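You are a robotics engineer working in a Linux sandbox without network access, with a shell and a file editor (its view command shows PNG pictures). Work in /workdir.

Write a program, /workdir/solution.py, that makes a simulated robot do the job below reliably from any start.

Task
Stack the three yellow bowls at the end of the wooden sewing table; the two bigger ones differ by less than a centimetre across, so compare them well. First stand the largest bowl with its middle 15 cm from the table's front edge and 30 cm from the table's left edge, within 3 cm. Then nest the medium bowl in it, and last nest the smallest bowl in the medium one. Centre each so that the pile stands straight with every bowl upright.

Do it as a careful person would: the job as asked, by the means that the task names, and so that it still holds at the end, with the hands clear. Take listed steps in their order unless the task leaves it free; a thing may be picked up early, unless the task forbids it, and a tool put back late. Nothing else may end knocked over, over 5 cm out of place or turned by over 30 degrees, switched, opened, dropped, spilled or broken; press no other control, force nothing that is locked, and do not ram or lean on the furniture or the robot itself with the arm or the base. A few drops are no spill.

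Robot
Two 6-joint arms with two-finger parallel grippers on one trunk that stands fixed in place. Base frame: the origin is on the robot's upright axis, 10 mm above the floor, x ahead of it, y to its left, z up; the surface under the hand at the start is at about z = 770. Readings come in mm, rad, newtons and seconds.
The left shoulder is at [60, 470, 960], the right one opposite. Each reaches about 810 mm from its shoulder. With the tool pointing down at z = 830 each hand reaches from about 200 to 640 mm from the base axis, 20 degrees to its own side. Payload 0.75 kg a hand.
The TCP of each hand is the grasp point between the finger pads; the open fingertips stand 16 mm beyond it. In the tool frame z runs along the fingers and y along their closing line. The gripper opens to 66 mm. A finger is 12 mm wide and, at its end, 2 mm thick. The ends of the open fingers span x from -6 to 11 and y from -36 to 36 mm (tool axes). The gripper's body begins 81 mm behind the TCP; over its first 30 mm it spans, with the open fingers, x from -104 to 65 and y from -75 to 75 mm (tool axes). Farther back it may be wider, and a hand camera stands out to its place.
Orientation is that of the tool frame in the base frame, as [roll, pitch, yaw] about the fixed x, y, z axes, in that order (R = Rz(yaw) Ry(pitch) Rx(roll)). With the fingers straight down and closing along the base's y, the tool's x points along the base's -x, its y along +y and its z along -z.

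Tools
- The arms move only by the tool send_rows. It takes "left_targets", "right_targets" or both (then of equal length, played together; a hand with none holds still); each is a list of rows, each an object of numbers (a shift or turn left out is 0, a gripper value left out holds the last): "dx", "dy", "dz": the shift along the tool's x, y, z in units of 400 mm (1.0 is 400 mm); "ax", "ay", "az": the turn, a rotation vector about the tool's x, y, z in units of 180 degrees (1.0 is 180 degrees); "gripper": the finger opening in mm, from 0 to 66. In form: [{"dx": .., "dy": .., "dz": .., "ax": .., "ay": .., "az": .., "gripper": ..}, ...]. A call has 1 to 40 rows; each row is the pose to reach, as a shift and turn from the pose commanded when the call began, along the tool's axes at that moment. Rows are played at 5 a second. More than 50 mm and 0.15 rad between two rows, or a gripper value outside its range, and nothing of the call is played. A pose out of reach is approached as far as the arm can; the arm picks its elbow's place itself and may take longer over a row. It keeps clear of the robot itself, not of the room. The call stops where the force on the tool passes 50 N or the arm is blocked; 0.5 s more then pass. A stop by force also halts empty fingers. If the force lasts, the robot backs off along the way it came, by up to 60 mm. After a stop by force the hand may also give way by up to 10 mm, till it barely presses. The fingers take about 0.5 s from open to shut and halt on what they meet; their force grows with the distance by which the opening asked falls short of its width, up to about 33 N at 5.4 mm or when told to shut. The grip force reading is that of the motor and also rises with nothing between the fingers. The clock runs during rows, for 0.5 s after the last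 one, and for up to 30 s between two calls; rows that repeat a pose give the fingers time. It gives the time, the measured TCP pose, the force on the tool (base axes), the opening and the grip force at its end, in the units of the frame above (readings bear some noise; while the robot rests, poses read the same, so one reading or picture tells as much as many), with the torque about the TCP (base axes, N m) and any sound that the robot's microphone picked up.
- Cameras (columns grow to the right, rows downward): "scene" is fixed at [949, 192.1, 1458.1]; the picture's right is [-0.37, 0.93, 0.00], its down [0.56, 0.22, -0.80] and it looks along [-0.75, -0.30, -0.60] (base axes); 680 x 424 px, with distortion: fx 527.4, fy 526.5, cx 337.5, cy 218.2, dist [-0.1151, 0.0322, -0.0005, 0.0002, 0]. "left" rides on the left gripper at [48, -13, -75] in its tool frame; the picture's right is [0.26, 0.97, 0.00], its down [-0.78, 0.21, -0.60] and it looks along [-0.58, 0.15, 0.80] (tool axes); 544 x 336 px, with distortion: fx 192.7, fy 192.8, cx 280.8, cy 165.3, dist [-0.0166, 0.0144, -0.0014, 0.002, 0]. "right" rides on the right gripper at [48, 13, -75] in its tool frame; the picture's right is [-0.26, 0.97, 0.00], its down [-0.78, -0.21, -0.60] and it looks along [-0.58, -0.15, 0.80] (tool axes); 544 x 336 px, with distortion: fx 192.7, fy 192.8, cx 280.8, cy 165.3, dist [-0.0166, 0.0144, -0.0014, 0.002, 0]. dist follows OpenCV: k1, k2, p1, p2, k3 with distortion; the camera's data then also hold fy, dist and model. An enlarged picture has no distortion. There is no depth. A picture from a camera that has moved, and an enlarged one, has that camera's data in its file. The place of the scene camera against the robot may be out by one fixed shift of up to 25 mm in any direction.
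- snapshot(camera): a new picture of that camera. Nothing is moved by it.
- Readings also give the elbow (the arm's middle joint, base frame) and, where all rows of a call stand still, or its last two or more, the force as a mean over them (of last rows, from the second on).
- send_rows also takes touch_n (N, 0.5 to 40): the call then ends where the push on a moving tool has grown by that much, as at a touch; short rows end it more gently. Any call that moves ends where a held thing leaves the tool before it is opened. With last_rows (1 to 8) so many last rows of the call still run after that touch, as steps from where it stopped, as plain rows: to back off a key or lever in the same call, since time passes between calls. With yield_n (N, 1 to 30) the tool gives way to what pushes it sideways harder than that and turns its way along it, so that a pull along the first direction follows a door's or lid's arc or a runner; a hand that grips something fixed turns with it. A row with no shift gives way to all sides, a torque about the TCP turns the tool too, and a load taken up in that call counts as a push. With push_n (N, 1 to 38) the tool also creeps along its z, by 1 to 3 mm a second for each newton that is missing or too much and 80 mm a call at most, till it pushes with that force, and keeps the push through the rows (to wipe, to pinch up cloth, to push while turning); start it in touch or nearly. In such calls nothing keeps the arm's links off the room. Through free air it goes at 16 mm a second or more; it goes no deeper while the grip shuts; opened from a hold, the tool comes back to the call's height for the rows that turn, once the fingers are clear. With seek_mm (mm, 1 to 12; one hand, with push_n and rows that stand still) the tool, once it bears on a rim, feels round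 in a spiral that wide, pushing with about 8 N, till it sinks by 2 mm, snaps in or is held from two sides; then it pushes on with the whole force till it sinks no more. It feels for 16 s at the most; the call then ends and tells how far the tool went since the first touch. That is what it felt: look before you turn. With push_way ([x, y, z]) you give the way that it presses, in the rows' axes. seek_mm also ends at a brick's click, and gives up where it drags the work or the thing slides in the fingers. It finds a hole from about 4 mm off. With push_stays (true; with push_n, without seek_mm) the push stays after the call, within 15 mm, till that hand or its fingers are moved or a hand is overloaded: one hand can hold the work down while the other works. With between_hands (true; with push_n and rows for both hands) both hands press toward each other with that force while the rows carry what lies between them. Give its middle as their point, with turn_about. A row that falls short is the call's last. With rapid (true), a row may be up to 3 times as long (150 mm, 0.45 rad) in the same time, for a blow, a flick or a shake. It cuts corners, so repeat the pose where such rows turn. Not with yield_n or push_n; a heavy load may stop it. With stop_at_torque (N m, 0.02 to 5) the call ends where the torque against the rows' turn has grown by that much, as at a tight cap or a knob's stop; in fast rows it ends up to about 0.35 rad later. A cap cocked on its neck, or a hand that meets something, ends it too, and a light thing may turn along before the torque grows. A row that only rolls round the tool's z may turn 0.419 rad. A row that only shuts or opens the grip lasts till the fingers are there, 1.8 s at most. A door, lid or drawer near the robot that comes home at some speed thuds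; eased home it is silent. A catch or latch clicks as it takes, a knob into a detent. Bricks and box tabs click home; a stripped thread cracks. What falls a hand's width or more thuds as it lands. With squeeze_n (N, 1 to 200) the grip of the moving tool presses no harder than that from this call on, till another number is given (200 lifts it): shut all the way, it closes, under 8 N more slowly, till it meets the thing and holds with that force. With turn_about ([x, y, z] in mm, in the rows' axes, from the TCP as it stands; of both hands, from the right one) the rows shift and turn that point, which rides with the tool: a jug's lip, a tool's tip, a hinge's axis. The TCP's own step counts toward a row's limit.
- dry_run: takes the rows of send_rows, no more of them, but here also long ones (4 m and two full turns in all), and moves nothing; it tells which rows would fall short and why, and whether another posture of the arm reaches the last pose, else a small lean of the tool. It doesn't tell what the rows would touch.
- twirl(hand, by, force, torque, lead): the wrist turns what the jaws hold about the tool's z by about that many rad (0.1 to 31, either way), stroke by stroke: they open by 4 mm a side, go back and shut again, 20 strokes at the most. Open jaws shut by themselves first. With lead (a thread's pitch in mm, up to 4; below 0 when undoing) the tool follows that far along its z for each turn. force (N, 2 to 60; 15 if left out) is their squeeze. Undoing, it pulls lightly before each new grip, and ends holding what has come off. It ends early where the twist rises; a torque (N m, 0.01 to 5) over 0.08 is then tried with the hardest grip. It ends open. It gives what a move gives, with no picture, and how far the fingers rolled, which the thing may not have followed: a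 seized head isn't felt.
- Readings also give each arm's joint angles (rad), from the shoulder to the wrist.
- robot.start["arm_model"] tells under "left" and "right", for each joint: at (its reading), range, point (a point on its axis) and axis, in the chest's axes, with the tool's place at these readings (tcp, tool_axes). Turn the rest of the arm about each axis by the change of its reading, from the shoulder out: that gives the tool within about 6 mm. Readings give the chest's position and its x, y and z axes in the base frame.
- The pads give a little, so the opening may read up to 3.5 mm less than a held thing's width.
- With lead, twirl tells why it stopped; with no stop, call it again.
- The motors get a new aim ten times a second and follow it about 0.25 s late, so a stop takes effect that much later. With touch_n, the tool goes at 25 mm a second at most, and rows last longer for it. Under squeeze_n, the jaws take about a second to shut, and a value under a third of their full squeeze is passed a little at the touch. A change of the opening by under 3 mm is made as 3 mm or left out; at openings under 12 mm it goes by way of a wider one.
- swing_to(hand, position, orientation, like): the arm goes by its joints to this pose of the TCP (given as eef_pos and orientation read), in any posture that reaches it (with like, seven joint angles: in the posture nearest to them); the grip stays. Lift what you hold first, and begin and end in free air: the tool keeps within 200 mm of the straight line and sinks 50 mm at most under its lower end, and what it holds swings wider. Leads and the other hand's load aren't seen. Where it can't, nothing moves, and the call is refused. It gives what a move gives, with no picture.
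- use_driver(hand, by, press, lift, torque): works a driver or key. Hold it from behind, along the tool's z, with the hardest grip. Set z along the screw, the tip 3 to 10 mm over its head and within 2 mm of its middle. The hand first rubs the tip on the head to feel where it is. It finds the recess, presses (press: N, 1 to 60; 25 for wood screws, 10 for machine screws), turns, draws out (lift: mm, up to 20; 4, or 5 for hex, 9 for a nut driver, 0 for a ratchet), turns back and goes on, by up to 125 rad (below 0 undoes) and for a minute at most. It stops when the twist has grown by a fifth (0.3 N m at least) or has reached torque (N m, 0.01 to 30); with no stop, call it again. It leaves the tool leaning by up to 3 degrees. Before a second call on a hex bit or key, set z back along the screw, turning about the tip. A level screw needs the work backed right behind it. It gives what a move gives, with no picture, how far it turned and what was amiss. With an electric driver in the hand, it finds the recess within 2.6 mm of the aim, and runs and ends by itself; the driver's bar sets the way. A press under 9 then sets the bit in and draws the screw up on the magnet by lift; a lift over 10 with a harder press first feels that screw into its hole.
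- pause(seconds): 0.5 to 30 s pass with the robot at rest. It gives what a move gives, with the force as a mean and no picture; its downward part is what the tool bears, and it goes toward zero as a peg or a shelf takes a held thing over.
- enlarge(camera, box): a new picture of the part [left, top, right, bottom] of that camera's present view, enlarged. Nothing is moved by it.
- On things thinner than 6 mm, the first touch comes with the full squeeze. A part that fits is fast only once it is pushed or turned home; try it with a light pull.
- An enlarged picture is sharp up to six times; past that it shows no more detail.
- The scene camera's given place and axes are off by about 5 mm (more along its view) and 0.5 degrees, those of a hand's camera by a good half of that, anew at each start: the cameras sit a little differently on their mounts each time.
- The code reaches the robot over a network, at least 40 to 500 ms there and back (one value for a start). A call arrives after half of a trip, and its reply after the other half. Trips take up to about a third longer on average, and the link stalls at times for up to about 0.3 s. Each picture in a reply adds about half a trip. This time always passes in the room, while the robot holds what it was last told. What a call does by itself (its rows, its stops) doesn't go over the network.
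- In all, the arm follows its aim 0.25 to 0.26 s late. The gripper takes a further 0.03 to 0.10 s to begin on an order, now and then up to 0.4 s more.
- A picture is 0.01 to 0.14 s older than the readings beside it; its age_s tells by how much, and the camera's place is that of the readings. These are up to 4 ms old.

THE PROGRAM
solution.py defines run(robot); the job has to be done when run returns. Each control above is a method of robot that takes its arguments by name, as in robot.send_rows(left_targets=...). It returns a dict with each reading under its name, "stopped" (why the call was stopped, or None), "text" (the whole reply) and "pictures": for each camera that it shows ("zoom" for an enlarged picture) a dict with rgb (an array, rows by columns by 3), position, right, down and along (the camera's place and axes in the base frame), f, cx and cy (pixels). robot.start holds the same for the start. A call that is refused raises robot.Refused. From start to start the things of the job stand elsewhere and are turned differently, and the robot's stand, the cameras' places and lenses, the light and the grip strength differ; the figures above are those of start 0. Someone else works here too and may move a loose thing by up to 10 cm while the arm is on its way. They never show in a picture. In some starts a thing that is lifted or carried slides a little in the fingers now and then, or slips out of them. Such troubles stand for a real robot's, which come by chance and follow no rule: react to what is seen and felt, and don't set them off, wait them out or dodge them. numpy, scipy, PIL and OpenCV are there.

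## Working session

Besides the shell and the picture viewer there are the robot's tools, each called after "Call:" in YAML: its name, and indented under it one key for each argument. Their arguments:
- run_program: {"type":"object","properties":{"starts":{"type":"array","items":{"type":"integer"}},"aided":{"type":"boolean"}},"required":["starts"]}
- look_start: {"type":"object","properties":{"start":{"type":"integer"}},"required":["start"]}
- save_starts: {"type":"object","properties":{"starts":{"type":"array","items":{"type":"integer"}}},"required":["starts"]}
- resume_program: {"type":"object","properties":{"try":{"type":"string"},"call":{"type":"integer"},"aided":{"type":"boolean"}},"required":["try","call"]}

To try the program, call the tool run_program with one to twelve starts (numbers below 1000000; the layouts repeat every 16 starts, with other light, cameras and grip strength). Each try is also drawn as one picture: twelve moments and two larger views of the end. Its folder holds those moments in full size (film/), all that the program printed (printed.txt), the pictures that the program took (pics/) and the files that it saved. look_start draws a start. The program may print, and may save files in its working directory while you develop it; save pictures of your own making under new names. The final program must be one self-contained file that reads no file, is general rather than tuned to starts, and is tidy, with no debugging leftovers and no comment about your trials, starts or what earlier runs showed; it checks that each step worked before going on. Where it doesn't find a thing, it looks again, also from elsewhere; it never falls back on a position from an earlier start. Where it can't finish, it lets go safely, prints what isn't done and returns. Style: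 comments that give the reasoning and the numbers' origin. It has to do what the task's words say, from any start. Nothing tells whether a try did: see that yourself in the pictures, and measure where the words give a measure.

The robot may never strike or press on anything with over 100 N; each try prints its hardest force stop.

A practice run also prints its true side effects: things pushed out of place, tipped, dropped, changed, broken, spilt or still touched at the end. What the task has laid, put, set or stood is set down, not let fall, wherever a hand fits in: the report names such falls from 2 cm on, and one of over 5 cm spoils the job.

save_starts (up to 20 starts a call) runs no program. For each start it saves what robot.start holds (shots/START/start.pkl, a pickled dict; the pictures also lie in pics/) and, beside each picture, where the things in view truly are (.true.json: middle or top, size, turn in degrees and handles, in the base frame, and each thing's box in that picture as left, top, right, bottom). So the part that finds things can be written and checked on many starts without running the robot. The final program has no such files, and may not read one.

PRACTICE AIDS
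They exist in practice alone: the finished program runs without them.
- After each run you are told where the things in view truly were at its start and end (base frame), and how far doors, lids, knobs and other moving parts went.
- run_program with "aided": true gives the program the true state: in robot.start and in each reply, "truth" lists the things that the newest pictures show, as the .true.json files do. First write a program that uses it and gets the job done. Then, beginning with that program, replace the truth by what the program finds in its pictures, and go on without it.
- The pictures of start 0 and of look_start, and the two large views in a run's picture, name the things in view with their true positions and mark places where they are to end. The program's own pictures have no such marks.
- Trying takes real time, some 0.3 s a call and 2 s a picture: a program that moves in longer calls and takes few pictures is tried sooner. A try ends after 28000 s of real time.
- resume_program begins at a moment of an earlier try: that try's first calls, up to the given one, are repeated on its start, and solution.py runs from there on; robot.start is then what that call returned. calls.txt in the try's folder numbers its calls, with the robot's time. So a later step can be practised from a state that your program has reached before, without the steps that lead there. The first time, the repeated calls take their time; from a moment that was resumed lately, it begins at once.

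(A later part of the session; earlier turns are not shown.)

```bash
cd /workdir && cat dev/vis.py
```

```text
"""Stand the largest of three bowls at a given place on the table and nest the other two in it.

Seeing: the bowls share one shape, so the outline of that shape is fitted to the pictures. The
scene camera compares their sizes, hand and scene cameras together find the table's corner, and the
hand cameras steer the last centimetres, since the arms' own readings are some millimetres out.

Handling: the bowls are wider than the gripper opens, so each is pinched by its wall.

Every step starts from a fresh look at the table and does whatever is due next. That look is also
the check of the step before, and it deals with a bowl that has been moved or has slipped.

Lengths are in mm, and in the base frame unless said otherwise.
"""
import cv2
import numpy as np
from scipy.ndimage import gaussian_filter1d, maximum_filter1d
from scipy.optimize import least_squares

UP = np.array([0.0, 0.0, 1.0])

# The task's place for the pile, from the table's front and left edges.
FROM_FRONT, FROM_LEFT = 150.0, 300.0
# How far off a pile of one, two and three bowls may stand before it is set right. The task allows
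# 30 mm; a good 10 are kept for the error of the place itself, and each nesting may nudge it by 4.
LEEWAY = (10.0, 14.0, 18.0)

# The bowls' silhouette from rim to foot, as (radius, height), in rim radii. Sizes are measured.
PROFILE = np.array([(1.0, 0.0), (0.962, -0.15), (0.925, -0.37), (0.873, -0.60), (0.753, -0.84),
                    (0.553, -1.02), (0.413, -1.10), (0.41, -1.18)])
HEIGHT = -PROFILE[-1, 1]
WALL = 0.045                # thickness at the rim, in rim radii
LEAN = np.radians(14)       # of the wall below the rim: the first stretch of PROFILE
TIPPED = np.radians(54)     # tilt of a bowl that lies on its belly and the edge of its foot
FLOORS = (0.13, 0.195)      # foot of the nested medium and small bowl over the table, in large radii

# The gripper in tool axes. The fingertips stand TIP beyond the TCP; FINGER and KNUCKLE are hulls
# round one shut finger, as the hand's camera shows it.
TIP = 16.0
FINGER = np.array([(6, 0, 16), (6, 2, 16), (-6, 0, 16), (22, 15, -35), (-19, 0, -50), (22, 0, -50)])
KNUCKLE = np.array([(21, 5, -38), (21, 36, -38), (28, 5, -52), (28, 38, -52), (-30, 5, -60), (0, 70, -70)])
BODY = np.array([(-104, 0, -81), (-35, 75, -81), (35, 75, -81), (-35, -75, -81), (35, -75, -81)])
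DECK_FRONT, DECK_TOP = 180.0, 890.0     # the plate that carries the arms

# Finger openings: all the way; 20 mm of play on either side of a wall; just clear of a wall.
WIDE, APPROACH, AJAR = 66.0, 44.0, 16.0
# How far below the rim the fingertips pinch: as deep as the wall is straight; less for a bowl that
# goes into another, where the outer finger is in the way; on the full pile, above the small rim.
DEEP, SHALLOW, BRIM = 26.0, 19.0, 8.0
# Carrying heights: clear of flat things on the table; just off the table, for a short way.
LIFT, SKIM = 30.0, 8.0


class Setback(Exception):
    """A step did not go as planned; the job goes on from a fresh look."""


# ------------------------------------------------------------------------------------ geometry

def unit(v):
    v = np.asarray(v, float)
    return v / (np.linalg.norm(v, axis=-1, keepdims=True) + 1e-12)


def flat(v):
    return np.asarray(v, float) * [1, 1, 0]


def apart(a, b):
    """Distance as seen from above."""
    return np.linalg.norm(flat(a - b), axis=-1)


def distance_to_segment(points, a, b):
    share = np.clip((points - a) @ (b - a) / ((b - a) @ (b - a) + 1e-9), 0, 1)
    return np.linalg.norm(points - a - np.multiply.outer(share, b - a), axis=-1)


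def rotation(vector):
    return cv2.Rodrigues(np.asarray(vector, float))[0]


def rotation_vector(matrix):
    return cv2.Rodrigues(np.ascontiguousarray(matrix))[0].ravel()


def degrees_between(a, b):
    return np.degrees(np.arccos(np.clip(unit(a) @ unit(b), -1, 1)))


def turn_onto(a, b):
    """The least rotation that takes direction a to direction b."""
    return rotation(unit(np.cross(a, b)) * np.radians(degrees_between(a, b)))


def square_to(axis):
    """Two unit vectors at right angles to the axis and to each other."""
    a = unit(np.cross(axis, [1, 0, 0] if abs(axis[0]) < 0.8 else [0, 1, 0]))
    return a, np.cross(axis, a)


class Bowl:
    """A bowl, given by the middle and the radius of its rim and by the way its mouth faces."""

    def __init__(self, centre, radius, axis=UP):
        self.centre, self.radius, self.axis = np.array(centre, float), float(radius), unit(axis)
        self.holds = 0      # bowls nested in it
        # Of a bowl fitted to a picture: the share of its outline in view, the share of that which
        # lies on an edge, and the fit's merit, by which rival fits are compared.
        self.seen = self.match = self.score = 0.0

    @property
    def middle(self):
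        return self.centre - HEIGHT / 2 * self.radius * self.axis

    @property
    def tipped(self):
        return degrees_between(self.axis, UP) > np.degrees(TIPPED) / 2

    def spokes(self, count):
        a, b = square_to(self.axis)
        angles = np.arange(count)[:, None] * 2 * np.pi / count
        return np.cos(angles) * a + np.sin(angles) * b

    def surface(self):
        rings = PROFILE[:, 0, None, None] * self.spokes(48) + PROFILE[:, 1, None, None] * self.axis
        return self.centre + self.radius * rings.reshape(-1, 3)

    def changed(self, change):
        """The bowl after a change: shift (3 numbers), rotation vector (3) and relative growth (1)."""
        return Bowl(self.centre + change[:3], self.radius * (1 + change[6]), rotation(change[3:6]) @ self.axis)


# A fit may vary a bowl along "freedoms": changes, each as large as one standard deviation.

def shifts(*vectors):
    return [np.r_[v, 0, 0, 0, 0] for v in vectors]


def turns(bowl, pivot, degrees, axes=np.eye(3)):
    return [np.r_[np.cross(w, bowl.centre - pivot), w, 0] for w in np.radians(degrees) * np.asarray(axes)]


def on_table(bowl, growth):
    """A bowl that stands on the table may slide, and grow upward by this share."""
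    return shifts([10, 0, 0], [0, 10, 0]) + [growth * np.r_[0, 0, HEIGHT * bowl.radius, 0, 0, 0, 1]]


def from_hand(view, bowl, spread):
    """A hand's camera is some mm and about 3 degrees from where it is read; the bowl seems as far out."""
    freedoms = shifts(*spread * np.eye(3)) + turns(bowl, view.position, 3)
    return freedoms + (turns(bowl, bowl.middle, 10, [UP]) if bowl.tipped else [])


# -------------------------------------------------------------------------------------- seeing

class View:
    """A picture with its camera. Colours are logarithms, so that shade leaves "yellow" unchanged."""

    def __init__(self, picture, wood=None):
        self.position = np.array(picture["position"], float)
        self.axes = np.array([picture[k] for k in ("right", "down", "along")], float)
        self.focal = np.array([picture["f"], picture.get("fy", picture["f"])])
        self.middle = np.array([picture["cx"], picture["cy"]])
        self.distortion = picture.get("dist", np.zeros(5))
        colour = np.log(cv2.GaussianBlur(np.float32(picture["rgb"]), (0, 0), 0.7) + 12)
        light = 0.25 * colour[..., 0] + 0.75 * colour[..., 1]
        self.maps = np.dstack([light - colour[..., 2], light, np.ones_like(light)])
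        self.size = np.array(light.shape[::-1])
        self.wood, self.wood_light = wood, None

    def project(self, points):
        local = (np.asarray(points, float) - self.position) @ self.axes.T
        depth = np.maximum(local[..., 2], 1.0)
        x, y = local[..., 0] / depth, local[..., 1] / depth
        k1, k2, p1, p2, k3 = self.distortion
        # The limits keep points far outside the picture from folding back into it.
        r2 = np.minimum(x * x + y * y, 4.0)
        radial = 1 + r2 * (k1 + r2 * (k2 + r2 * k3)) + 2 * np.clip(p1 * y + p2 * x, -0.02, 0.02)
        return np.stack([x * radial + p2 * r2, y * radial + p1 * r2], -1) * self.focal + self.middle

    def sample(self, points):
        """Yellowness, brightness and visibility at a two-dimensional array of points in the room."""
        pixels = np.float32(np.clip(self.project(points), -1e4, 1e4))
        values = cv2.remap(self.maps, pixels, None, cv2.INTER_LINEAR)
        return values[..., 0], values[..., 1], values[..., 2] > 0.99

    def learn_wood(self, table):
        """Take the table's colour, against the camera's cast, from the stretch within the arms' reach."""
        grid = np.stack(np.meshgrid(np.arange(320, 620, 15.0), np.arange(-500, 220, 15.0), [table]), -1)
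        yellow, light, seen = self.sample(grid[:, :, 0])
        if not seen.any():
            raise Setback("the table is not in view")
        bright = seen & (light > np.median(light[seen]) - 0.3)      # leaves out arms and shadows
        self.wood, self.wood_light = np.percentile(yellow[bright], 40), np.median(light[bright])

    def hide(self, points, margin):
        """Count what lies behind the hull of these points, and so many pixels round it, as unseen."""
        hull = cv2.convexHull(np.int32(np.clip(self.project(points), -1e4, 1e4)))
        seen = self.maps[..., 2].copy()
        cv2.fillConvexPoly(seen, hull, 0)
        cv2.polylines(seen, [hull], True, 0, 2 * margin)
        self.maps = np.dstack([self.maps[..., :2], seen])


def outline(bowl, eye, count=72):
    """Evenly spaced points of the bowl's silhouette as seen from the eye, and their outward normals."""
    sight = unit(bowl.centre - eye)
    surface = bowl.surface()
    rays = surface - eye
    image = rays @ np.transpose(square_to(sight)) / np.maximum(rays @ sight, 1.0)[:, None]
    hull = cv2.convexHull(np.float32(image), returnPoints=False).ravel()
    loop = surface[np.append(hull, hull[0])]
    lengths = np.linalg.norm(np.cross(np.diff(loop, axis=0), unit(loop[1:] - eye)), axis=1)
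    way = np.append(0, np.cumsum(lengths))
    marks = (np.arange(count) + 0.5) * way[-1] / count
    side = np.searchsorted(way, marks) - 1
    points = np.stack([np.interp(marks, way, loop[:, k]) for k in range(3)], 1)
    normals = unit(np.cross(loop[side] - eye, loop[side + 1] - eye))
    return points, normals * np.sign(normals @ (eye - surface.mean(0)))[:, None]


def near_rim(bowl, eye, count=72):
    """The stretch of rim that crosses the silhouette: points, normals and the rim's apparent width."""
    spokes = bowl.spokes(count)
    points = bowl.centre + bowl.radius * (1 - WALL / 2) * spokes
    back = unit(eye - points)
    keep = ((back * (spokes - np.tan(LEAN) * bowl.axis)).sum(1) > 0.1) & (back @ bowl.axis > 0.1)
    normals = unit(np.cross(np.cross(bowl.axis, spokes), back))
    return points[keep], normals[keep], (normals * spokes).sum(1)[keep] * WALL * bowl.radius


def evidence(view, bowl, offsets):
    """How much (0 to 1) the picture looks like a bowl's edge at these offsets across its outline.

    Gives the outline's points and normals, and that strength and the visibility for each offset.
    A step of 0.2 counts half; the bowls are yellower than the wood by 0.15 at the least.
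    """
    def across(points, normals, shift):
        return view.sample(points[:, None] + (offsets + shift[:, None])[..., None] * normals[:, None])

    def pixel(points):
        return np.linalg.norm(points - view.position, axis=1) / view.focal[0]

    def rate(step, yellow):
        return np.maximum(step, 0) / (np.abs(step) + 0.2) * np.clip((yellow - view.wood) / 0.15, 0, 1)

    # The silhouette is where the yellow ends; an edge with more yellow beyond it counts less.
    edge, edge_normals = outline(bowl, view.position)
    gap = np.maximum(1.5 * pixel(edge), 0.8)
    y_in, l_in, seen_in = across(edge, edge_normals, -gap)
    y_out, l_out, seen_out = across(edge, edge_normals, gap)
    within = np.maximum(y_in, across(edge, edge_normals, -gap - 4)[0])
    beyond = np.maximum(across(edge, edge_normals, gap + 1.5)[0], across(edge, edge_normals, gap + 3)[0])
    strength = rate(y_in - y_out + 0.4 * np.abs(l_in - l_out), within)
    strength *= 1 - 0.4 * np.clip((beyond - view.wood) / np.maximum(within - view.wood, 0.1), 0, 1)
    seen = seen_in & seen_out

    # The near rim is a pale line between the outside and the inside of the bowl.
    rim, rim_normals, width = near_rim(bowl, view.position)
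    if len(rim):
        gap = np.maximum(2.0 * pixel(rim), width)
        (y0, l0, s0), (y1, l1, _), (y2, l2, s2) = (across(rim, rim_normals, k * gap) for k in (-1, 0, 1))
        inner, outer = (l1 - y1) - (l0 - y0), (l1 - y1) - (l2 - y2)
        ridge = np.minimum(0.6 * inner + 0.4 * outer, 3 * np.minimum(inner, outer) + 0.15)
        strength = np.vstack([strength, rate(ridge, np.maximum(y0, y2))])
        seen = np.vstack([seen, s0 & s2])
    return np.vstack([edge, rim]), np.vstack([edge_normals, rim_normals]), strength * seen, seen


def fit_bowl(view, guess, freedoms):
    """Vary the guess along its freedoms until its outline lies on the picture's edges."""
    freedoms = np.transpose(freedoms)
    count = freedoms.shape[1]
    state, spread = np.zeros(count), np.eye(count)
    draws = np.vstack([np.zeros(count), np.random.default_rng(0).normal(size=(600, count))])
    # Coarse to fine, down to the 2 mm by which the rims are out of round.
    for blur in (5.0, 3.5, 2.5, 1.8, 1.8):
        bowl = guess.changed(freedoms @ state)
        offsets = np.arange(-8 * blur, 8 * blur, 0.5)
        points, normals, strength, seen = evidence(view, bowl, offsets)
        levers = points - bowl.centre
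        slope = np.c_[normals, np.cross(levers, normals), (levers * normals).sum(1)] @ freedoms
        peaks = strength * (strength == maximum_filter1d(strength, 9, axis=1)) * (strength > 0.15)
        rows = np.arange(len(points))
        step = np.zeros(count)
        if blur > 2:
            # The best of many scattered poses, so as not to catch on the nearest false edge.
            merit = gaussian_filter1d(maximum_filter1d(peaks, int(2 * blur) * 2 + 1, axis=1), blur, axis=1)
            steps = draws @ np.linalg.cholesky(spread).T
            columns = np.clip((steps @ slope.T - offsets[0]) * 2, 0, len(offsets) - 1).astype(int)
            step = steps[np.argmax(merit[rows, columns].sum(1) - 0.25 * ((state + steps) ** 2).sum(1))]
        for _ in range(8):
            # Least squares, each point being drawn to the strong edges near it.
            miss = offsets - (slope @ step)[:, None]
            pull = peaks ** 2 * np.exp(-0.5 * (miss / blur) ** 2)
            total = pull.sum(1) + 1e-9
            weight = total / (total + 0.05) / (2 * blur) ** 2
            gradient = slope.T @ (weight * (pull * miss).sum(1) / total) - state - step
            step = step + np.linalg.solve(slope.T @ (slope * weight[:, None]) + np.eye(count), gradient)
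        state = state + step
        spread = np.linalg.inv(slope.T @ slope / len(slope) / (0.7 * blur) ** 2 + np.eye(count))
    bowl = guess.changed(freedoms @ state)
    visible = seen[rows, np.abs(miss).argmin(1)]
    bowl.seen = visible.mean()
    if visible.sum() > 5:
        bowl.match = ((peaks * (np.abs(miss) < 2.8)).max(1) > 0.25)[visible].mean()
        bowl.score = (peaks * np.exp(-0.5 * (miss / 2.5) ** 2)).max(1)[visible].mean() - 0.004 * state @ state
    return bowl


def round_patches(view, table):
    """First guesses: places over the table where a disc of a bowl's size is yellow and its border is not."""
    xs, ys, radii = (a.ravel() for a in np.meshgrid(np.arange(200, 700, 10), np.arange(-560, 460, 10), [54, 63, 72]))
    sink = 0.3 * radii      # seen aslant, the silhouette's middle lies about this far below the rim's
    middles = np.c_[xs, ys, table + HEIGHT * radii - sink]
    sight = unit(middles - view.position)
    a = unit(np.cross(sight, view.axes[0]))
    angles = np.arange(20)[:, None] * np.pi / 10
    rings = (np.cos(angles) * a[:, None] + np.sin(angles) * np.cross(sight, a)[:, None]) * radii[:, None, None]

    def level(share):
        yellow, _, seen = view.sample(middles[:, None] + share * rings)
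        return np.clip((yellow - view.wood - 0.05) / 0.2, 0, 1) * seen

    score = (0.7 * level(0.8) + 0.3 * level(0.6) - 0.7 * level(1.15)).mean(1)
    patches = []
    while score.max() > 0.35 and len(patches) < 6:
        best = np.argmax(score)
        patches.append(Bowl(middles[best] + sink[best] * UP, radii[best]))
        score[apart(middles, middles[best]) < radii[best] + 25] = 0
    return patches


def patterned(view, bowl):
    """Whether the yellow is broken up from point to point, as on checked cloth."""
    rings = bowl.centre + bowl.radius * np.array([0.5, 0.65, 0.8])[:, None, None] * bowl.spokes(90)
    yellow, _, seen = view.sample(rings)
    ripple = np.abs(yellow - (np.roll(yellow, 2, 1) + np.roll(yellow, -2, 1)) / 2)
    return not seen.any() or np.median(ripple[seen]) > 0.12 * (np.median(yellow[seen]) - view.wood)


def find_bowls(view, table):
    """All that may be a bowl on a table of this height, fitted as if it stood upright."""
    fits = [fit_bowl(view, patch, on_table(patch, 0.08)) for patch in round_patches(view, table)]
    return [bowl for bowl in fits if bowl.match > 0.3 and not patterned(view, bowl)]


def count_nested(view, pile, small_radius):
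    """How many bowls sit straight in this one, told by the dark gaps between the rims."""
    spokes = pile.spokes(72)
    facing = spokes @ unit(flat(view.position - pile.centre))
    # A seated medium bowl's rim stands about 5 mm over the large one's, with a dark line between
    # them on the near side. The gaps are half as bright as the rims (0.7); a plain wall has no dip.
    near = pile.centre + pile.radius * (1 - WALL) * spokes[facing > 0.35, None]
    light = view.sample(near + np.arange(-7, 11, 0.5)[:, None] * UP)[1]
    banks = np.minimum(np.maximum.accumulate(light, 1), np.maximum.accumulate(light[:, ::-1], 1)[:, ::-1])
    if np.median((banks - light).max(1)) < 0.2:
        return 0
    # The small bowl sinks out of sight on the near side. If it is level and centred, its rim ends
    # against the dark gap all round the far side, within 8 mm of where it is due.
    centre = pile.centre + (HEIGHT * (small_radius - pile.radius) + FLOORS[1] * pile.radius) * UP
    light = view.sample(centre + (small_radius + np.arange(-9, 9, 0.5))[:, None] * spokes[facing < 0.1, None])[1]
    return 1 + int(np.percentile((light[:, :-4] - light[:, 4:]).max(1), 20) > 0.25)


def seek_bowl(view, guess):
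    """Fit a standing bowl in a hand's picture, where it may appear as much as its own width from the guess."""
    patches = round_patches(view, guess.centre[2] - HEIGHT * guess.radius)
    fits = [guess] + [Bowl(guess.centre + flat(patch.centre - guess.centre), guess.radius)
                      for patch in patches if apart(patch.centre, guess.centre) < 2 * guess.radius]
    for spread in (12, 5):
        fits = [fit_bowl(view, fit, from_hand(view, fit, spread)) for fit in fits]
    return max(fits, key=lambda fit: fit.score * min(fit.seen, 0.6))


def match_bowls(view, bowls):
    """Pairs of (as seen, as known) for those known bowls that a hand's picture shows well."""
    pairs = [(seek_bowl(view, bowl), bowl) for bowl in bowls if unit(bowl.centre - view.position) @ view.axes[2] > 0.45]

    def distance(bowl):
        return np.linalg.norm(bowl.centre - view.position)

    # A big bowl taken for the small one, or the other way round, would seem a quarter nearer or farther.
    return [(seen, bowl) for seen, bowl in pairs
            if seen.match > 0.6 and seen.seen > 0.55 and abs(distance(seen) / distance(bowl) - 1) < 0.12]


def reconcile(eye, views, matches):
    """Make the hands' views and the scene camera at the eye agree about the bowls.

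    Corrects the views, and gives the scale about the eye and the shift that the scene camera's
    findings need. The weights are the stated errors: the scene camera's place up to 25 mm (12 on
    each axis), a hand's 5 mm and 2.5 degrees; a fit is good to 1.5 mm across its line of sight,
    4 % along it and 2.5 degrees.
    """
    def misfits(x):
        scale, shift = 1 + x[0], x[1:4]
        terms = [x[:1] / 0.03, shift / 12]
        for view, pairs, (offset, turn) in zip(views, matches, x[4:].reshape(-1, 2, 3)):
            terms += [offset / 5, turn / np.radians(2.5)]
            for seen, known in pairs:
                ray = scale * rotation(turn) @ (seen.centre - view.position)
                miss = view.position + offset + ray - (eye + shift + scale * (known.centre - eye))
                terms += [np.cross(miss, unit(ray)) / 1.5, [miss @ ray / (ray @ ray) / 0.04],
                          (rotation(turn) @ seen.axis - UP) / np.radians(2.5)]
        return np.concatenate(terms)

    x = least_squares(misfits, np.zeros(4 + 6 * len(views))).x
    for view, (offset, turn) in zip(views, x[4:].reshape(-1, 2, 3)):
        view.position, view.axes = view.position + offset, view.axes @ rotation(turn).T
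    return 1 + x[0], x[1:4]


def find_corner(view, table, bowls):
    """The table's front left corner, the table's x and y axes, and the length seen of the shorter edge."""
    for bowl in bowls:
        if unit(bowl.centre - view.position) @ view.axes[2] > 0.3:
            view.hide(bowl.surface(), 3)
    # In the plane of the table top, mark where 24 mm of wood end, in front of all bowls or left of them.
    xs, ys = np.meshgrid(np.arange(150, 720, 2.0), np.arange(-300, 560, 2.0), indexing="ij")
    grid = np.dstack([xs, ys, np.full_like(xs, table)])
    in_front, to_left = xs < min(b.centre[0] for b in bowls), ys > max(b.centre[1] for b in bowls)
    borders = []
    for axis, (outward, border) in enumerate(((np.array([-4, 0, 0]), in_front), (np.array([0, 4, 0]), to_left))):
        (y_in, l_in, seen_in), (y_out, l_out, seen_out) = view.sample(grid - outward), view.sample(grid + outward)
        step = y_in - y_out + 0.4 * np.abs(l_in - l_out)
        border &= seen_in & seen_out & (step > 0.15) & (step == maximum_filter1d(step, 7, axis=axis))
        for inward in (2, 4, 6):
            yellow, light, _ = view.sample(grid - inward * outward)
            border &= (yellow > view.wood - 0.2) & (light > view.wood_light - 0.5)
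        borders.append(grid[border])

    def best_line(points, normal):
        """Offset and length of the fullest line; a point stands for 2 mm, and the blur leaves a fifth."""
        votes = gaussian_filter1d(np.histogram(points @ normal, np.arange(-500.5, 1000))[0] * 10.0, 2)
        return np.argmax(votes) - 500, votes.max()

    # The two edges are at right angles, and the robot faces the table to within 20 degrees.
    axes = max((rotation(yaw * UP).T[:2] for yaw in np.radians(np.arange(-20, 20, 0.25))),
               key=lambda normals: sum(length for _, length in map(best_line, borders, normals)))
    lines = list(map(best_line, borders, axes))
    corner = table * UP
    for axis, (offset, _), sign in zip(axes, lines, (-1, 1)):
        # From beyond an edge, the wood ends at the underside of the 30 mm thick top.
        overhang = max(sign * (view.position @ axis - offset), 0)
        corner = corner + axis * (offset - sign * overhang * 30 / (view.position[2] - table))
    return corner, axes, min(length for _, length in lines)
```

```bash
cd /workdir && cat dev/job.py
```

```text
# -------------------------------------------------------------------------------------- moving

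class Arm:
    """One arm with its gripper and its camera."""

    # Friction holds the shoulder and the elbow this far short of their aim.
    SLACK = np.radians([0.95, 0.4])

    def __init__(self, robot, name):
        self.robot, self.name = robot, name
        self.side = 1 if name == "left" else -1
        model = robot.start["arm_model"][name]
        chain = np.array([model["point"][k] for k in (1, 3, 5)] + [model["tcp"]]) + robot.start["chest position"]
        self.shoulder = chain[0]
        self.upper, self.fore, self.hand = np.linalg.norm(np.diff(chain, axis=0), axis=1)
        self.slack = np.zeros(2)    # -1 to 1: the way that shoulder and elbow turned last
        self.skew = np.eye(3)       # from the tool's axes as read to its true ones
        self.wood = None            # the table's yellowness in this camera
        self.load = None            # the bowl in the fingers, in tool axes
        self.origin = None          # where that bowl stood
        self.read(robot.start)

    def read(self, reply):
        roll, pitch, yaw = reply[self.name + "_orientation"]
        self.read_axes = rotation([0, 0, yaw]) @ rotation([0, pitch, 0]) @ rotation([roll, 0, 0])
        self.position = np.array(reply[self.name + "_eef_pos"], float)
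        self.opening = reply[self.name + "_grip_width"]

    @property
    def axes(self):
        return self.read_axes @ self.skew

    def chain(self, position, axes):
        """Shoulder, elbow, wrist and TCP for a pose of the tool."""
        wrist = position - self.hand * axes[:, 2]
        line = wrist - self.shoulder
        span = min(np.linalg.norm(line), self.upper + self.fore - 0.1)
        rise = np.arccos(np.clip((self.upper ** 2 + span ** 2 - self.fore ** 2) / (2 * self.upper * span), -1, 1))
        elbow = self.shoulder + self.upper * rotation(rise * unit(np.cross(line, UP))) @ unit(line)
        return np.array([self.shoulder, elbow, wrist, position])

    def pitches(self, position, axes):
        """The angles of shoulder and elbow for a pose of the tool."""
        shoulder, elbow, wrist, _ = self.chain(position, axes)
        ahead = unit(flat(wrist - shoulder))
        upper, fore = (np.arctan2(link[2], link @ ahead) for link in (elbow - shoulder, wrist - elbow))
        return np.array([upper, fore - upper])

    def aim(self, position, axes):
        """The pose to ask for, so that the arm comes to rest at this one despite its friction."""
        shoulder, elbow, wrist, _ = self.chain(position, axes)
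        hinge = unit(np.cross(wrist - shoulder, UP))
        for pivot, angle in zip((shoulder, elbow), self.slack * self.SLACK):
            turn = rotation(angle * hinge)
            position, axes = pivot + turn @ (position - pivot), turn @ axes
        return position, axes

    @staticmethod
    def row(origin, frame, position, axes):
        values = np.r_[frame.T @ (position - origin) / 400, rotation_vector(frame.T @ axes) / np.pi]
        return dict(zip(("dx", "dy", "dz", "ax", "ay", "az"), values.tolist()))

    def move(self, position, axes=None, opening=None, step=25.0, dwell=1):
        """Go straight to a pose in rows of this many mm, and check the arrival and the load.

        A row of 25 mm or 0.1 rad stays within the robot's limits even where the slack changes sides.
        """
        shift = position - self.position
        turn = np.zeros(3) if axes is None else rotation_vector(self.axes.T @ axes)
        count = min(int(max(np.linalg.norm(shift), 250 * np.linalg.norm(turn)) / step) + 1, 40 - dwell)
        origin, frame = self.aim(self.position, self.read_axes)
        before = self.pitches(self.position, self.read_axes)
        rows = []
        for share in np.arange(1, count + 1) / count:
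            pose = self.position + share * shift, self.read_axes @ rotation(share * turn)
            after = self.pitches(*pose)
            self.slack = np.clip(self.slack + (after - before) / np.radians(0.1), -1, 1)
            before = after
            rows.append(self.row(origin, frame, *self.aim(*pose)))
        if opening is not None:
            rows = [dict(row, gripper=opening) for row in rows]
        reply = self.robot.send_rows(**{self.name + "_targets": rows + rows[-1:] * dwell})
        self.read(reply)
        if reply["stopped"]:
            self.slack = np.zeros(2)
        if opening and self.opening > opening - 3:
            self.load = None
        if self.load and self.opening < 1.2:        # a wall reads 3 to 5 mm, empty fingers 0
            self.load = None
            raise Setback("the bowl is not in the fingers")
        if reply["stopped"] or np.linalg.norm(position - self.position) > 30:
            raise Setback(f"the {self.name} arm fell short ({reply['stopped'] or 'no reason given'})")

    def settle(self, position, axes, within, step=10.0):
        """Move, and correct up to twice, until the tool is so many mm and about a degree from the pose."""
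        for _ in range(3):
            turn = np.linalg.norm(rotation_vector(self.axes.T @ axes))
            if np.linalg.norm(position - self.position) < within and turn < 0.02:
                return
            self.move(position, axes, step=step)

    def reaches(self, position, axes):
        row = self.row(self.position, self.axes, position, axes)
        return "fall short" not in self.robot.dry_run(**{self.name + "_targets": [row]})["text"]

    def homeward(self, point):
        return unit(flat(self.shoulder - point))

    def facing(self, outward, lean=LEAN, up=UP):
        """Tool axes with the fingers down, closing along outward, and the wrist leaning that way."""
        z = -np.cos(lean) * up - np.sin(lean) * outward
        y = self.side * (np.sin(lean) * up - np.cos(lean) * outward)
        return np.column_stack([np.cross(y, z), y, z])

    def pinch_pose(self, bowl, outward, depth):
        """The pose with the fingers astride the wall on that side, their tips so far below the rim."""
        outward = unit(outward - (outward @ bowl.axis) * bowl.axis)
        axes = self.facing(outward, LEAN, bowl.axis)
        return bowl.centre + bowl.radius * (1 - WALL / 2) * outward + (depth - TIP) * axes[:, 2], axes

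    def look(self, table=None):
        """A picture from the hand, with the fingers masked and the known skew allowed for.

        Given the table's height, the wood's colour is taken afresh; that needs some distance.
        """
        view = View(self.robot.snapshot(camera=self.name)["pictures"][self.name], self.wood)
        for side in (1, -1):
            for part in (FINGER, KNUCKLE):
                view.hide(self.position + ((part + [0, self.opening / 2, 0]) * [1, side, 1]) @ self.read_axes.T, 7)
        turn = self.axes @ self.read_axes.T
        view.position, view.axes = self.position + turn @ (view.position - self.position), view.axes @ turn.T
        if table is not None:
            view.learn_wood(table)
            self.wood = view.wood
        return view

    def sight(self, guess, within):
        """The bowl as the hand sees it, which has to be within so many mm of the guess."""
        view = self.look()
        bowl = seek_bowl(view, guess) if within > 35 else fit_bowl(view, guess, from_hand(view, guess, 7))
        if bowl.match < 0.5 or np.linalg.norm(bowl.centre - guess.centre) > within:
            raise Setback("the bowl is not where it was seen last")
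        return bowl

    def level_by(self, bowl):
        """A standing bowl is a spirit level: the tilt that it seems to have is the hand's own."""
        turn = turn_onto(bowl.axis, UP)
        self.skew = self.read_axes.T @ turn @ self.axes
        return Bowl(self.position + turn @ (bowl.centre - self.position), bowl.radius)

    def note_load(self, bowl):
        self.load = Bowl(self.axes.T @ (bowl.centre - self.position), bowl.radius, self.axes.T @ bowl.axis)

    def held(self):
        return Bowl(self.position + self.axes @ self.load.centre, self.load.radius, self.axes @ self.load.axis)

    def grip_depth(self):
        """How far the fingertips reach below the rim of the held bowl."""
        return (self.load.centre - [0, 0, TIP]) @ self.load.axis

    def inspect_load(self):
        """Measure how the bowl hangs in the fingers; gives the picture, with that bowl masked."""
        view = self.look()
        radius = self.load.radius
        x, y, z = self.axes.T
        outward = -self.side * np.cos(LEAN) * y - np.sin(LEAN) * z
        axis = self.side * np.sin(LEAN) * y - np.cos(LEAN) * z
        fits = []
        # The pads fix the wall, but it may have slid toward the tips, and its facets may swing it round.
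        for depth in (22, 9):
            guess = Bowl(self.position + (TIP - depth) * z - radius * (1 - WALL / 2) * outward, radius, axis)
            freedoms = shifts(1.5 * x, 1.5 * y, 6 * z) + turns(guess, self.position + 5 * z, 2, [x, y, 3 * axis])
            fits.append(fit_bowl(view, guess, freedoms))
        bowl = max(fits, key=lambda fit: fit.score)
        if bowl.match < 0.35:
            raise Setback("the bowl hangs askew in the fingers")
        self.note_load(bowl)
        view.hide(bowl.surface(), 6)
        return view

    def carrying_pose(self, centre, tilt=0.0):
        """The pose that brings the held bowl's rim there, the pinched side raised by tilt (rad)."""
        outward = self.homeward(centre)
        axes = self.facing(outward)
        axes = turn_onto(axes @ self.load.axis, UP - tilt * outward) @ axes
        # The bowl tilts about a point half a radius down, where its wall meets another bowl's.
        return centre - tilt * self.load.radius / 2 * outward - axes @ self.load.centre, axes

    def release(self):
        """Open a little and draw the fingers off along the wall."""
        self.move(self.position, opening=AJAR, dwell=4)
        self.move(self.position + 50 * unit(UP - self.axes[:, 2]), step=8)

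    def put_back(self):
        """Set the held bowl down where it came from, over anything of a bowl's height."""
        if apart(self.held().centre, self.origin) > 30:
            self.move(flat(self.position) + (self.origin[2] + 120) * UP, step=15)
            self.move(*self.carrying_pose(self.origin + 120 * UP), step=20)
        self.move(self.position + (self.origin - self.held().centre) * UP, step=8)
        self.release()


# ------------------------------------------------------------------------------------- the job

class Job:
    """Places are kept as the scene camera sees them; each pick measures an arm's offset from that."""

    def __init__(self, robot):
        self.robot = robot
        self.arms = [Arm(robot, "left"), Arm(robot, "right")]
        self.eye = np.array(robot.start["pictures"]["scene"]["position"], float)
        self.scene_shift = np.zeros(3)
        self.table = 780.0      # within a centimetre or so of the stated height; the survey measures it
        self.radii = self.goal = self.edges = None
        # Spots that the arms should not hide from the scene camera: at first, all the work area.
        self.watched = [np.array([x, y, self.table + 50]) for x in (320, 480) for y in (-220, 0, 200)]
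        self.undone = "the bowls are not found, and none is placed"

    def nearest_arm(self, point):
        return min(self.arms, key=lambda arm: apart(arm.shoulder, point))

    def park(self, arm, choice=0):
        """Take the arm to the best, second or third best of three places out of the scene camera's way."""
        axes = arm.facing(np.array([-1.0, 0, 0]), 0)
        places = [np.array([x, arm.side * y, self.table + 260]) for x, y in ((320, 440), (150, 230), (250, 640))]

        def clearance(place):
            chain = arm.chain(place, axes)
            links = np.vstack([np.linspace(a, b, 8) for a, b in zip(chain, chain[1:])])
            # Half a bowl and half a hand make 170 mm; more than that is no gain.
            return min(170, min(distance_to_segment(links, self.eye, spot).min() for spot in self.watched))

        place = sorted(places, key=clearance, reverse=True)[choice]
        if arm.position[2] < self.table + 180:      # a bowl on its side stands 145 mm high
            arm.move(flat(arm.position) + (self.table + 195) * UP, step=15)
        if np.linalg.norm(place - arm.position) > 30 or degrees_between(arm.axes[:, 1], axes[:, 1]) > 20:
            arm.move(place, axes, WIDE)

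    def scene_view(self):
        view = View(self.robot.snapshot(camera="scene")["pictures"]["scene"])
        view.position += self.scene_shift
        view.learn_wood(self.table)
        return view

    def close_up(self, scene, bowl):
        """Measure a bowl in an enlarged picture; that tells radii a few tenths of a millimetre apart."""
        pixels = scene.project(bowl.surface())
        half = min(0.85 * np.ptp(pixels, axis=0).max() / scene.size[1], 0.5) * scene.size
        middle = np.clip((pixels.max(0) + pixels.min(0)) / 2, half, scene.size - half)
        box = np.r_[middle - half, middle + half].astype(int).tolist()
        view = View(self.robot.enlarge(camera="scene", box=box)["pictures"]["zoom"], scene.wood)
        view.position += self.scene_shift
        bowl = fit_bowl(view, bowl, on_table(bowl, 0.04))
        if self.radii is not None:
            bowl.holds = count_nested(view, bowl, self.radii[2])
        return bowl

    def overview(self, arm, spot, roll=0.0):
        """A picture from high over a spot, turned outward by roll degrees."""
        axes = arm.facing(np.array([0.0, -arm.side, 0]), np.radians(-roll))
        arm.move(flat(spot) + (self.table + 340) * UP, axes, WIDE)
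        return arm.look(self.table)

    def look_down(self, arm, bowl):
        """A picture from 130 mm over the rim, which shows the whole bowl."""
        arm.move(*arm.pinch_pose(bowl, arm.homeward(bowl.centre), -130), WIDE)
        return arm.look(self.table)

    def examine(self, doubt):
        """Look down on a doubtful bowl: from aslant, one on its side can pass for a standing one."""
        arm = self.nearest_arm(doubt.centre)
        view = self.look_down(arm, doubt)
        self.park(arm)
        fits = [doubt] + [Bowl(doubt.centre + 0.35 * doubt.radius * heading, doubt.radius,
                               np.cos(TIPPED) * UP + np.sin(TIPPED) * heading) for heading in doubt.spokes(12)]
        for spread in (12, 5):
            fits = [fit_bowl(view, fit, from_hand(view, fit, spread)) for fit in fits]
        bowl = max(fits, key=lambda fit: fit.score)
        # Of a standing bowl, the scene camera still has the better measure if it saw over half of it.
        return doubt if bowl.match > 0.55 and doubt.match > 0.55 and not bowl.tipped else bowl

    def take_stock(self):
        """The bowls on the table, the pile or else the largest first, once all three are accounted for."""
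        def new(bowl, known):
            return all(apart(bowl.middle, other.middle) > other.radius + 20 for other in known)

        def count(known):
            return sum(1 + bowl.holds for bowl in known)

        # An arm may hide a bowl, or part of one: look again with the arms elsewhere.
        bowls, doubts = [], []
        for choice in range(3):
            if count(bowls) < 3:
                for arm in self.arms:
                    self.park(arm, choice)
                scene = self.scene_view()
                for bowl in find_bowls(scene, self.table):
                    if new(bowl, bowls):
                        bowl = self.close_up(scene, bowl)
                        (bowls if bowl.match > 0.8 else doubts).append(bowl)
        # The hands look at what is left in doubt, and then for what the scene camera can't see at all.
        doubts.sort(key=lambda bowl: bowl.match)
        lookouts = [(arm, [x, 190 * arm.side, 0]) for x in (430, 300) for arm in self.arms]
        while count(bowls) < 3 and (doubts or lookouts):
            if not doubts:
                arm, spot = lookouts.pop()
                doubts = find_bowls(self.overview(arm, spot), self.table)
                self.park(arm)
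            elif new(doubt := doubts.pop(), bowls) and (bowl := self.examine(doubt)).match > 0.55:
                bowls.append(bowl)
        if count(bowls) != 3 and not any(bowl.tipped for bowl in bowls):
            raise Setback(f"{count(bowls)} bowls are seen standing straight, not 3")
        return sorted(bowls, key=lambda bowl: (-bowl.holds, -bowl.radius))

    def survey(self, bowls, attempt):
        """Measure the table's height, the bowls' true sizes and the place for the pile."""
        bowls = sorted(bowls, key=lambda bowl: -bowl.centre[1])
        left, right = self.arms
        views = []
        # A near look by each hand ties the bowls to the arms and shows how that hand is tilted. Then,
        # from about over the front edge, the left hand sees the corner and the bowls in one picture.
        # Its fingers hide some of that, so it looks from three spots, and from others next time.
        front, leftmost = min(bowl.centre[0] for bowl in bowls), bowls[0].centre[1] - 25 * (attempt % 3)
        lookouts = [[front - back, leftmost - inside, 0] for back, inside in ((50, 20), (80, 70), (110, 120))]
        for arm, bowl, spots in ((right, bowls[-1], []), (left, bowls[0], lookouts)):
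            views.append(self.look_down(arm, bowl))
            seen = seek_bowl(views[-1], bowl)
            if seen.match > 0.6:
                arm.level_by(seen)
            views += [self.overview(arm, spot, 12) for spot in spots]
            self.park(arm)

        matches = [match_bowls(view, bowls) for view in views]
        eye = self.eye + self.scene_shift
        scale, shift = reconcile(eye, views, matches)
        bowls = [Bowl(eye + shift + scale * (bowl.centre - eye), scale * bowl.radius) for bowl in bowls]
        self.scene_shift += shift
        self.table = bowls[0].centre[2] - HEIGHT * bowls[0].radius

        # It takes two bowls to tell how a hand's camera is turned. Each picture votes with the length
        # of edge it shows, and those within 18 mm of the best-backed place are averaged.
        usable = [view for view, pairs in zip(views[-3:], matches[-3:]) if len(pairs) > 1] + [self.scene_view()]
        corners, edges, lengths = map(np.array, zip(*(find_corner(view, self.table, bowls) for view in usable)))
        goals = corners + FROM_FRONT * edges[:, 0] - FROM_LEFT * edges[:, 1]
        votes = (apart(goals[:, None], goals) < 18) * np.minimum(lengths, 200)
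        best = np.argmax(votes.sum(1))
        if votes[best].sum() < 100:
            raise Setback("the table's corner can't be made out")
        self.goal, self.edges = np.average(goals, axis=0, weights=votes[best]), edges[best]
        self.radii = sorted((bowl.radius for bowl in bowls), reverse=True)
        self.watched = [bowl.middle for bowl in bowls] + [self.goal + 50 * UP]

    def choose_side(self, arm, bowl, others, depth):
        """The side to pinch: toward the shoulder, as far as the other bowls and the edges allow."""
        def cost(outward):
            position, axes = arm.pinch_pose(bowl, outward, depth)
            # The open outer finger and its knuckle reach 25 to 70 mm out from the wall.
            finger = position + np.outer([25, 70], outward)
            room = [apart(finger, other.centre).min() - other.radius - 15 for other in others]
            body = position + BODY @ axes.T
            room.append(np.maximum(body[:, 0] - DECK_FRONT, body[:, 2] - DECK_TOP).min())
            # A bowl held by its rim falls toward the fingers, so there should be table on that side.
            behind, leftward = self.edges @ (bowl.centre + 50 * outward - self.goal)
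            brink = max(0, 65 - min(FROM_FRONT + behind, FROM_LEFT - leftward))
            return degrees_between(outward, arm.homeward(bowl.centre)) + 10 * max(0, 25 - min(room)) + 3 * brink

        sides = [np.array([np.cos(a), np.sin(a), 0]) for a in np.radians(np.arange(90, 271, 10))]
        for outward in sorted(sides, key=cost):
            if arm.reaches(*arm.pinch_pose(bowl, outward, depth)):
                return outward
        raise Setback("the bowl is out of reach")

    def pick(self, target, others, depth, lift):
        """Pinch a bowl and lift it; gives the arm, and its offset from the scene camera's places."""
        arm = self.nearest_arm(target.centre)
        outward = self.choose_side(arm, target, others, depth)
        bowl = target
        # Come down along the wall, looking with the whole bowl in view, just over the rim and astride it.
        for back, step, within in ((120, 25, 45), (40, 15, 15), (0, 10, 10)):
            position, axes = arm.pinch_pose(bowl, outward, depth)
            arm.move(position - back * axes[:, 2], axes, APPROACH, step)
            seen = arm.sight(bowl, within)
            bowl = arm.level_by(seen) if back else Bowl((seen.centre + bowl.centre) / 2, bowl.radius)
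        arm.settle(*arm.pinch_pose(bowl, outward, depth), within=3)
        arm.origin = bowl.centre
        arm.note_load(bowl)
        arm.move(arm.position, opening=0, dwell=4)
        arm.move(arm.position + lift * UP, step=10)
        arm.inspect_load()
        if arm.grip_depth() < depth / 2:
            raise Setback("the bowl has slid toward the fingertips")
        return arm, bowl.centre - target.centre

    def stand(self, bowl, spot, others):
        """Stand a bowl, with whatever is nested in it, on a spot of the table."""
        lift = SKIM if bowl.holds or apart(bowl.centre, spot) < 40 else LIFT
        height = lift
        for other in others:
            # The bowl narrows downward: go so high that it passes each rim on the way by 15 mm.
            room = distance_to_segment(flat(other.centre), flat(bowl.centre), flat(spot)) - other.radius - 15
            level = np.interp(room / bowl.radius, PROFILE[::-1, 0], PROFILE[::-1, 1] + HEIGHT, left=-0.2)
            height = max(height, HEIGHT * other.radius - level * bowl.radius)
        arm, offset = self.pick(bowl, others, BRIM if bowl.holds == 2 else DEEP, lift)
        centre = spot + offset + HEIGHT * bowl.radius * UP
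        if height > lift + 3:
            arm.move(arm.position + (height - lift) * UP, step=15)
        arm.move(*arm.carrying_pose(centre + height * UP), step=20 if lift == LIFT else 6)
        arm.inspect_load()
        arm.settle(*arm.carrying_pose(centre + SKIM * UP), within=3)
        arm.move(*arm.carrying_pose(centre - UP), step=5)
        arm.release()

    def clear_away(self, bowl, others):
        """Stand a bowl beside the place for the pile, with room for a finger between them."""
        def cost(spot):
            room = min(apart(spot, other.centre) - other.radius - bowl.radius for other in others)
            return apart(spot, bowl.centre) + 50 * max(0, 20 - room)

        spots = [self.goal + [x, y] @ self.edges for x in (0, -60) for y in (185, -185, -260, -335)]
        self.stand(bowl, min(spots, key=cost), others)

    def nest(self, bowl, pile, others):
        """Lower a bowl into the pile, steering by both rims in the same picture."""
        nested = pile.holds
        arm, offset = self.pick(bowl, others, SHALLOW, LIFT)
        pile = Bowl(pile.centre + offset, pile.radius)
        above = pile.centre + (HEIGHT * bowl.radius + 20 + 5 * nested) * UP     # the foot 20 mm over the top rim
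        arm.move(arm.position + (above - arm.held().centre) * UP, step=15)
        arm.move(*arm.carrying_pose(above), step=20)
        seat = HEIGHT * (bowl.radius - pile.radius) + FLOORS[nested] * pile.radius
        # The walls leave 15 mm of play at 70 mm over the seat, and 6 mm at 35.
        for height, spread in ((70, 4), (35, 2)):
            seen = fit_bowl(arm.inspect_load(), pile, shifts(*np.diag([spread, spread, 2])))
            if seen.match < 0.45 or apart(seen.centre, pile.centre) > 20:
                raise Setback("the pile is not where it was seen last")
            pile = seen
            arm.settle(*arm.carrying_pose(pile.centre + (seat + height) * UP), within=spread)
        # No finger fits between seated bowls, so the bowl slides down the last 12 mm by itself, with
        # the pinched side a little higher. The two big ones would wedge even a fingertip, and the
        # pile would come up with it, so that stays 4 mm over the large bowl's rim.
        position, axes = arm.carrying_pose(pile.centre + (seat + 12) * UP, np.radians(4))
        if not nested:
            position[2] = max(position[2], pile.centre[2] + TIP + 4)
        arm.settle(position, axes, within=2.5, step=5)
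        arm.release()

    def set_upright(self, bowl):
        """Hook the top of a lying bowl's rim and draw it back until the bowl rolls onto its foot."""
        arm = self.nearest_arm(bowl.centre)
        axes = arm.facing(arm.homeward(bowl.centre))

        def beside_top(ahead, height):
            top = bowl.centre + bowl.radius * unit(UP - bowl.axis[2] * bowl.axis)
            return top + ahead * unit(flat(bowl.axis)) + height * UP - TIP * axes[:, 2]

        for height, within in ((80, 35), (30, 20)):
            arm.move(beside_top(35, height), axes, AJAR)
            bowl = arm.sight(bowl, within)
        arm.move(beside_top(35, -25), axes, step=10)
        # By PROFILE, the bowl's weight comes over its foot once the top has gone back 0.6 radii.
        arm.move(beside_top(-0.8 * bowl.radius, -25), axes, step=5)

    def step(self, attempt):
        """Look at the table and do what is due next; gives True once nothing is."""
        bowls = self.take_stock()
        tipped = [bowl for bowl in bowls if bowl.tipped]
        if tipped:
            self.undone = "a bowl lies on its side, and the pile is not finished"
            return self.set_upright(tipped[0])
        if self.goal is None:
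            self.undone = "the place for the pile is not found, and no bowl is placed"
            return self.survey(bowls, attempt)

        pile, loose = bowls[0], bowls[1:]
        for bowl, radius in zip(bowls, self.radii[:1] + self.radii[1 + pile.holds:]):
            if abs(bowl.radius / radius - 1) > 0.08:
                raise Setback("the bowls on the table are not of the expected sizes")
            bowl.radius = radius

        def besides(bowl):
            return [other for other in bowls if other is not bowl]

        miss = apart(pile.centre, self.goal)
        missing = ("no bowl is nested", "the small bowl is not nested", "all are nested")[pile.holds]
        self.undone = f"the large bowl was last seen {miss:.0f} mm from its place; {missing}"
        if miss > LEEWAY[pile.holds]:
            for bowl in loose:
                if apart(bowl.centre, self.goal) < pile.radius + bowl.radius + 8:
                    return self.clear_away(bowl, besides(bowl))
            return self.stand(pile, self.goal, loose)
        if loose:
            return self.nest(loose[0], pile, besides(loose[0]))
        return True


def run(robot):
    job = Job(robot)
    troubles = (Setback, robot.Refused)
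    # Five rounds do it: survey, three bowls and the last look. The rest are for setbacks.
    for attempt in range(24):
        try:
            for arm in job.arms:
                if arm.load:
                    arm.put_back()
            if job.step(attempt):
                print("Done: the three bowls stand nested at their place.")
                return
        except troubles as trouble:
            print(f"Setback: {trouble}; looking again.")
    for arm in job.arms:
        try:
            if arm.load:
                arm.put_back()
            job.park(arm)
        except troubles as trouble:
            print(f"The {arm.name} hand is not clear: {trouble}.")
    print(f"Not done: {job.undone}.")
```

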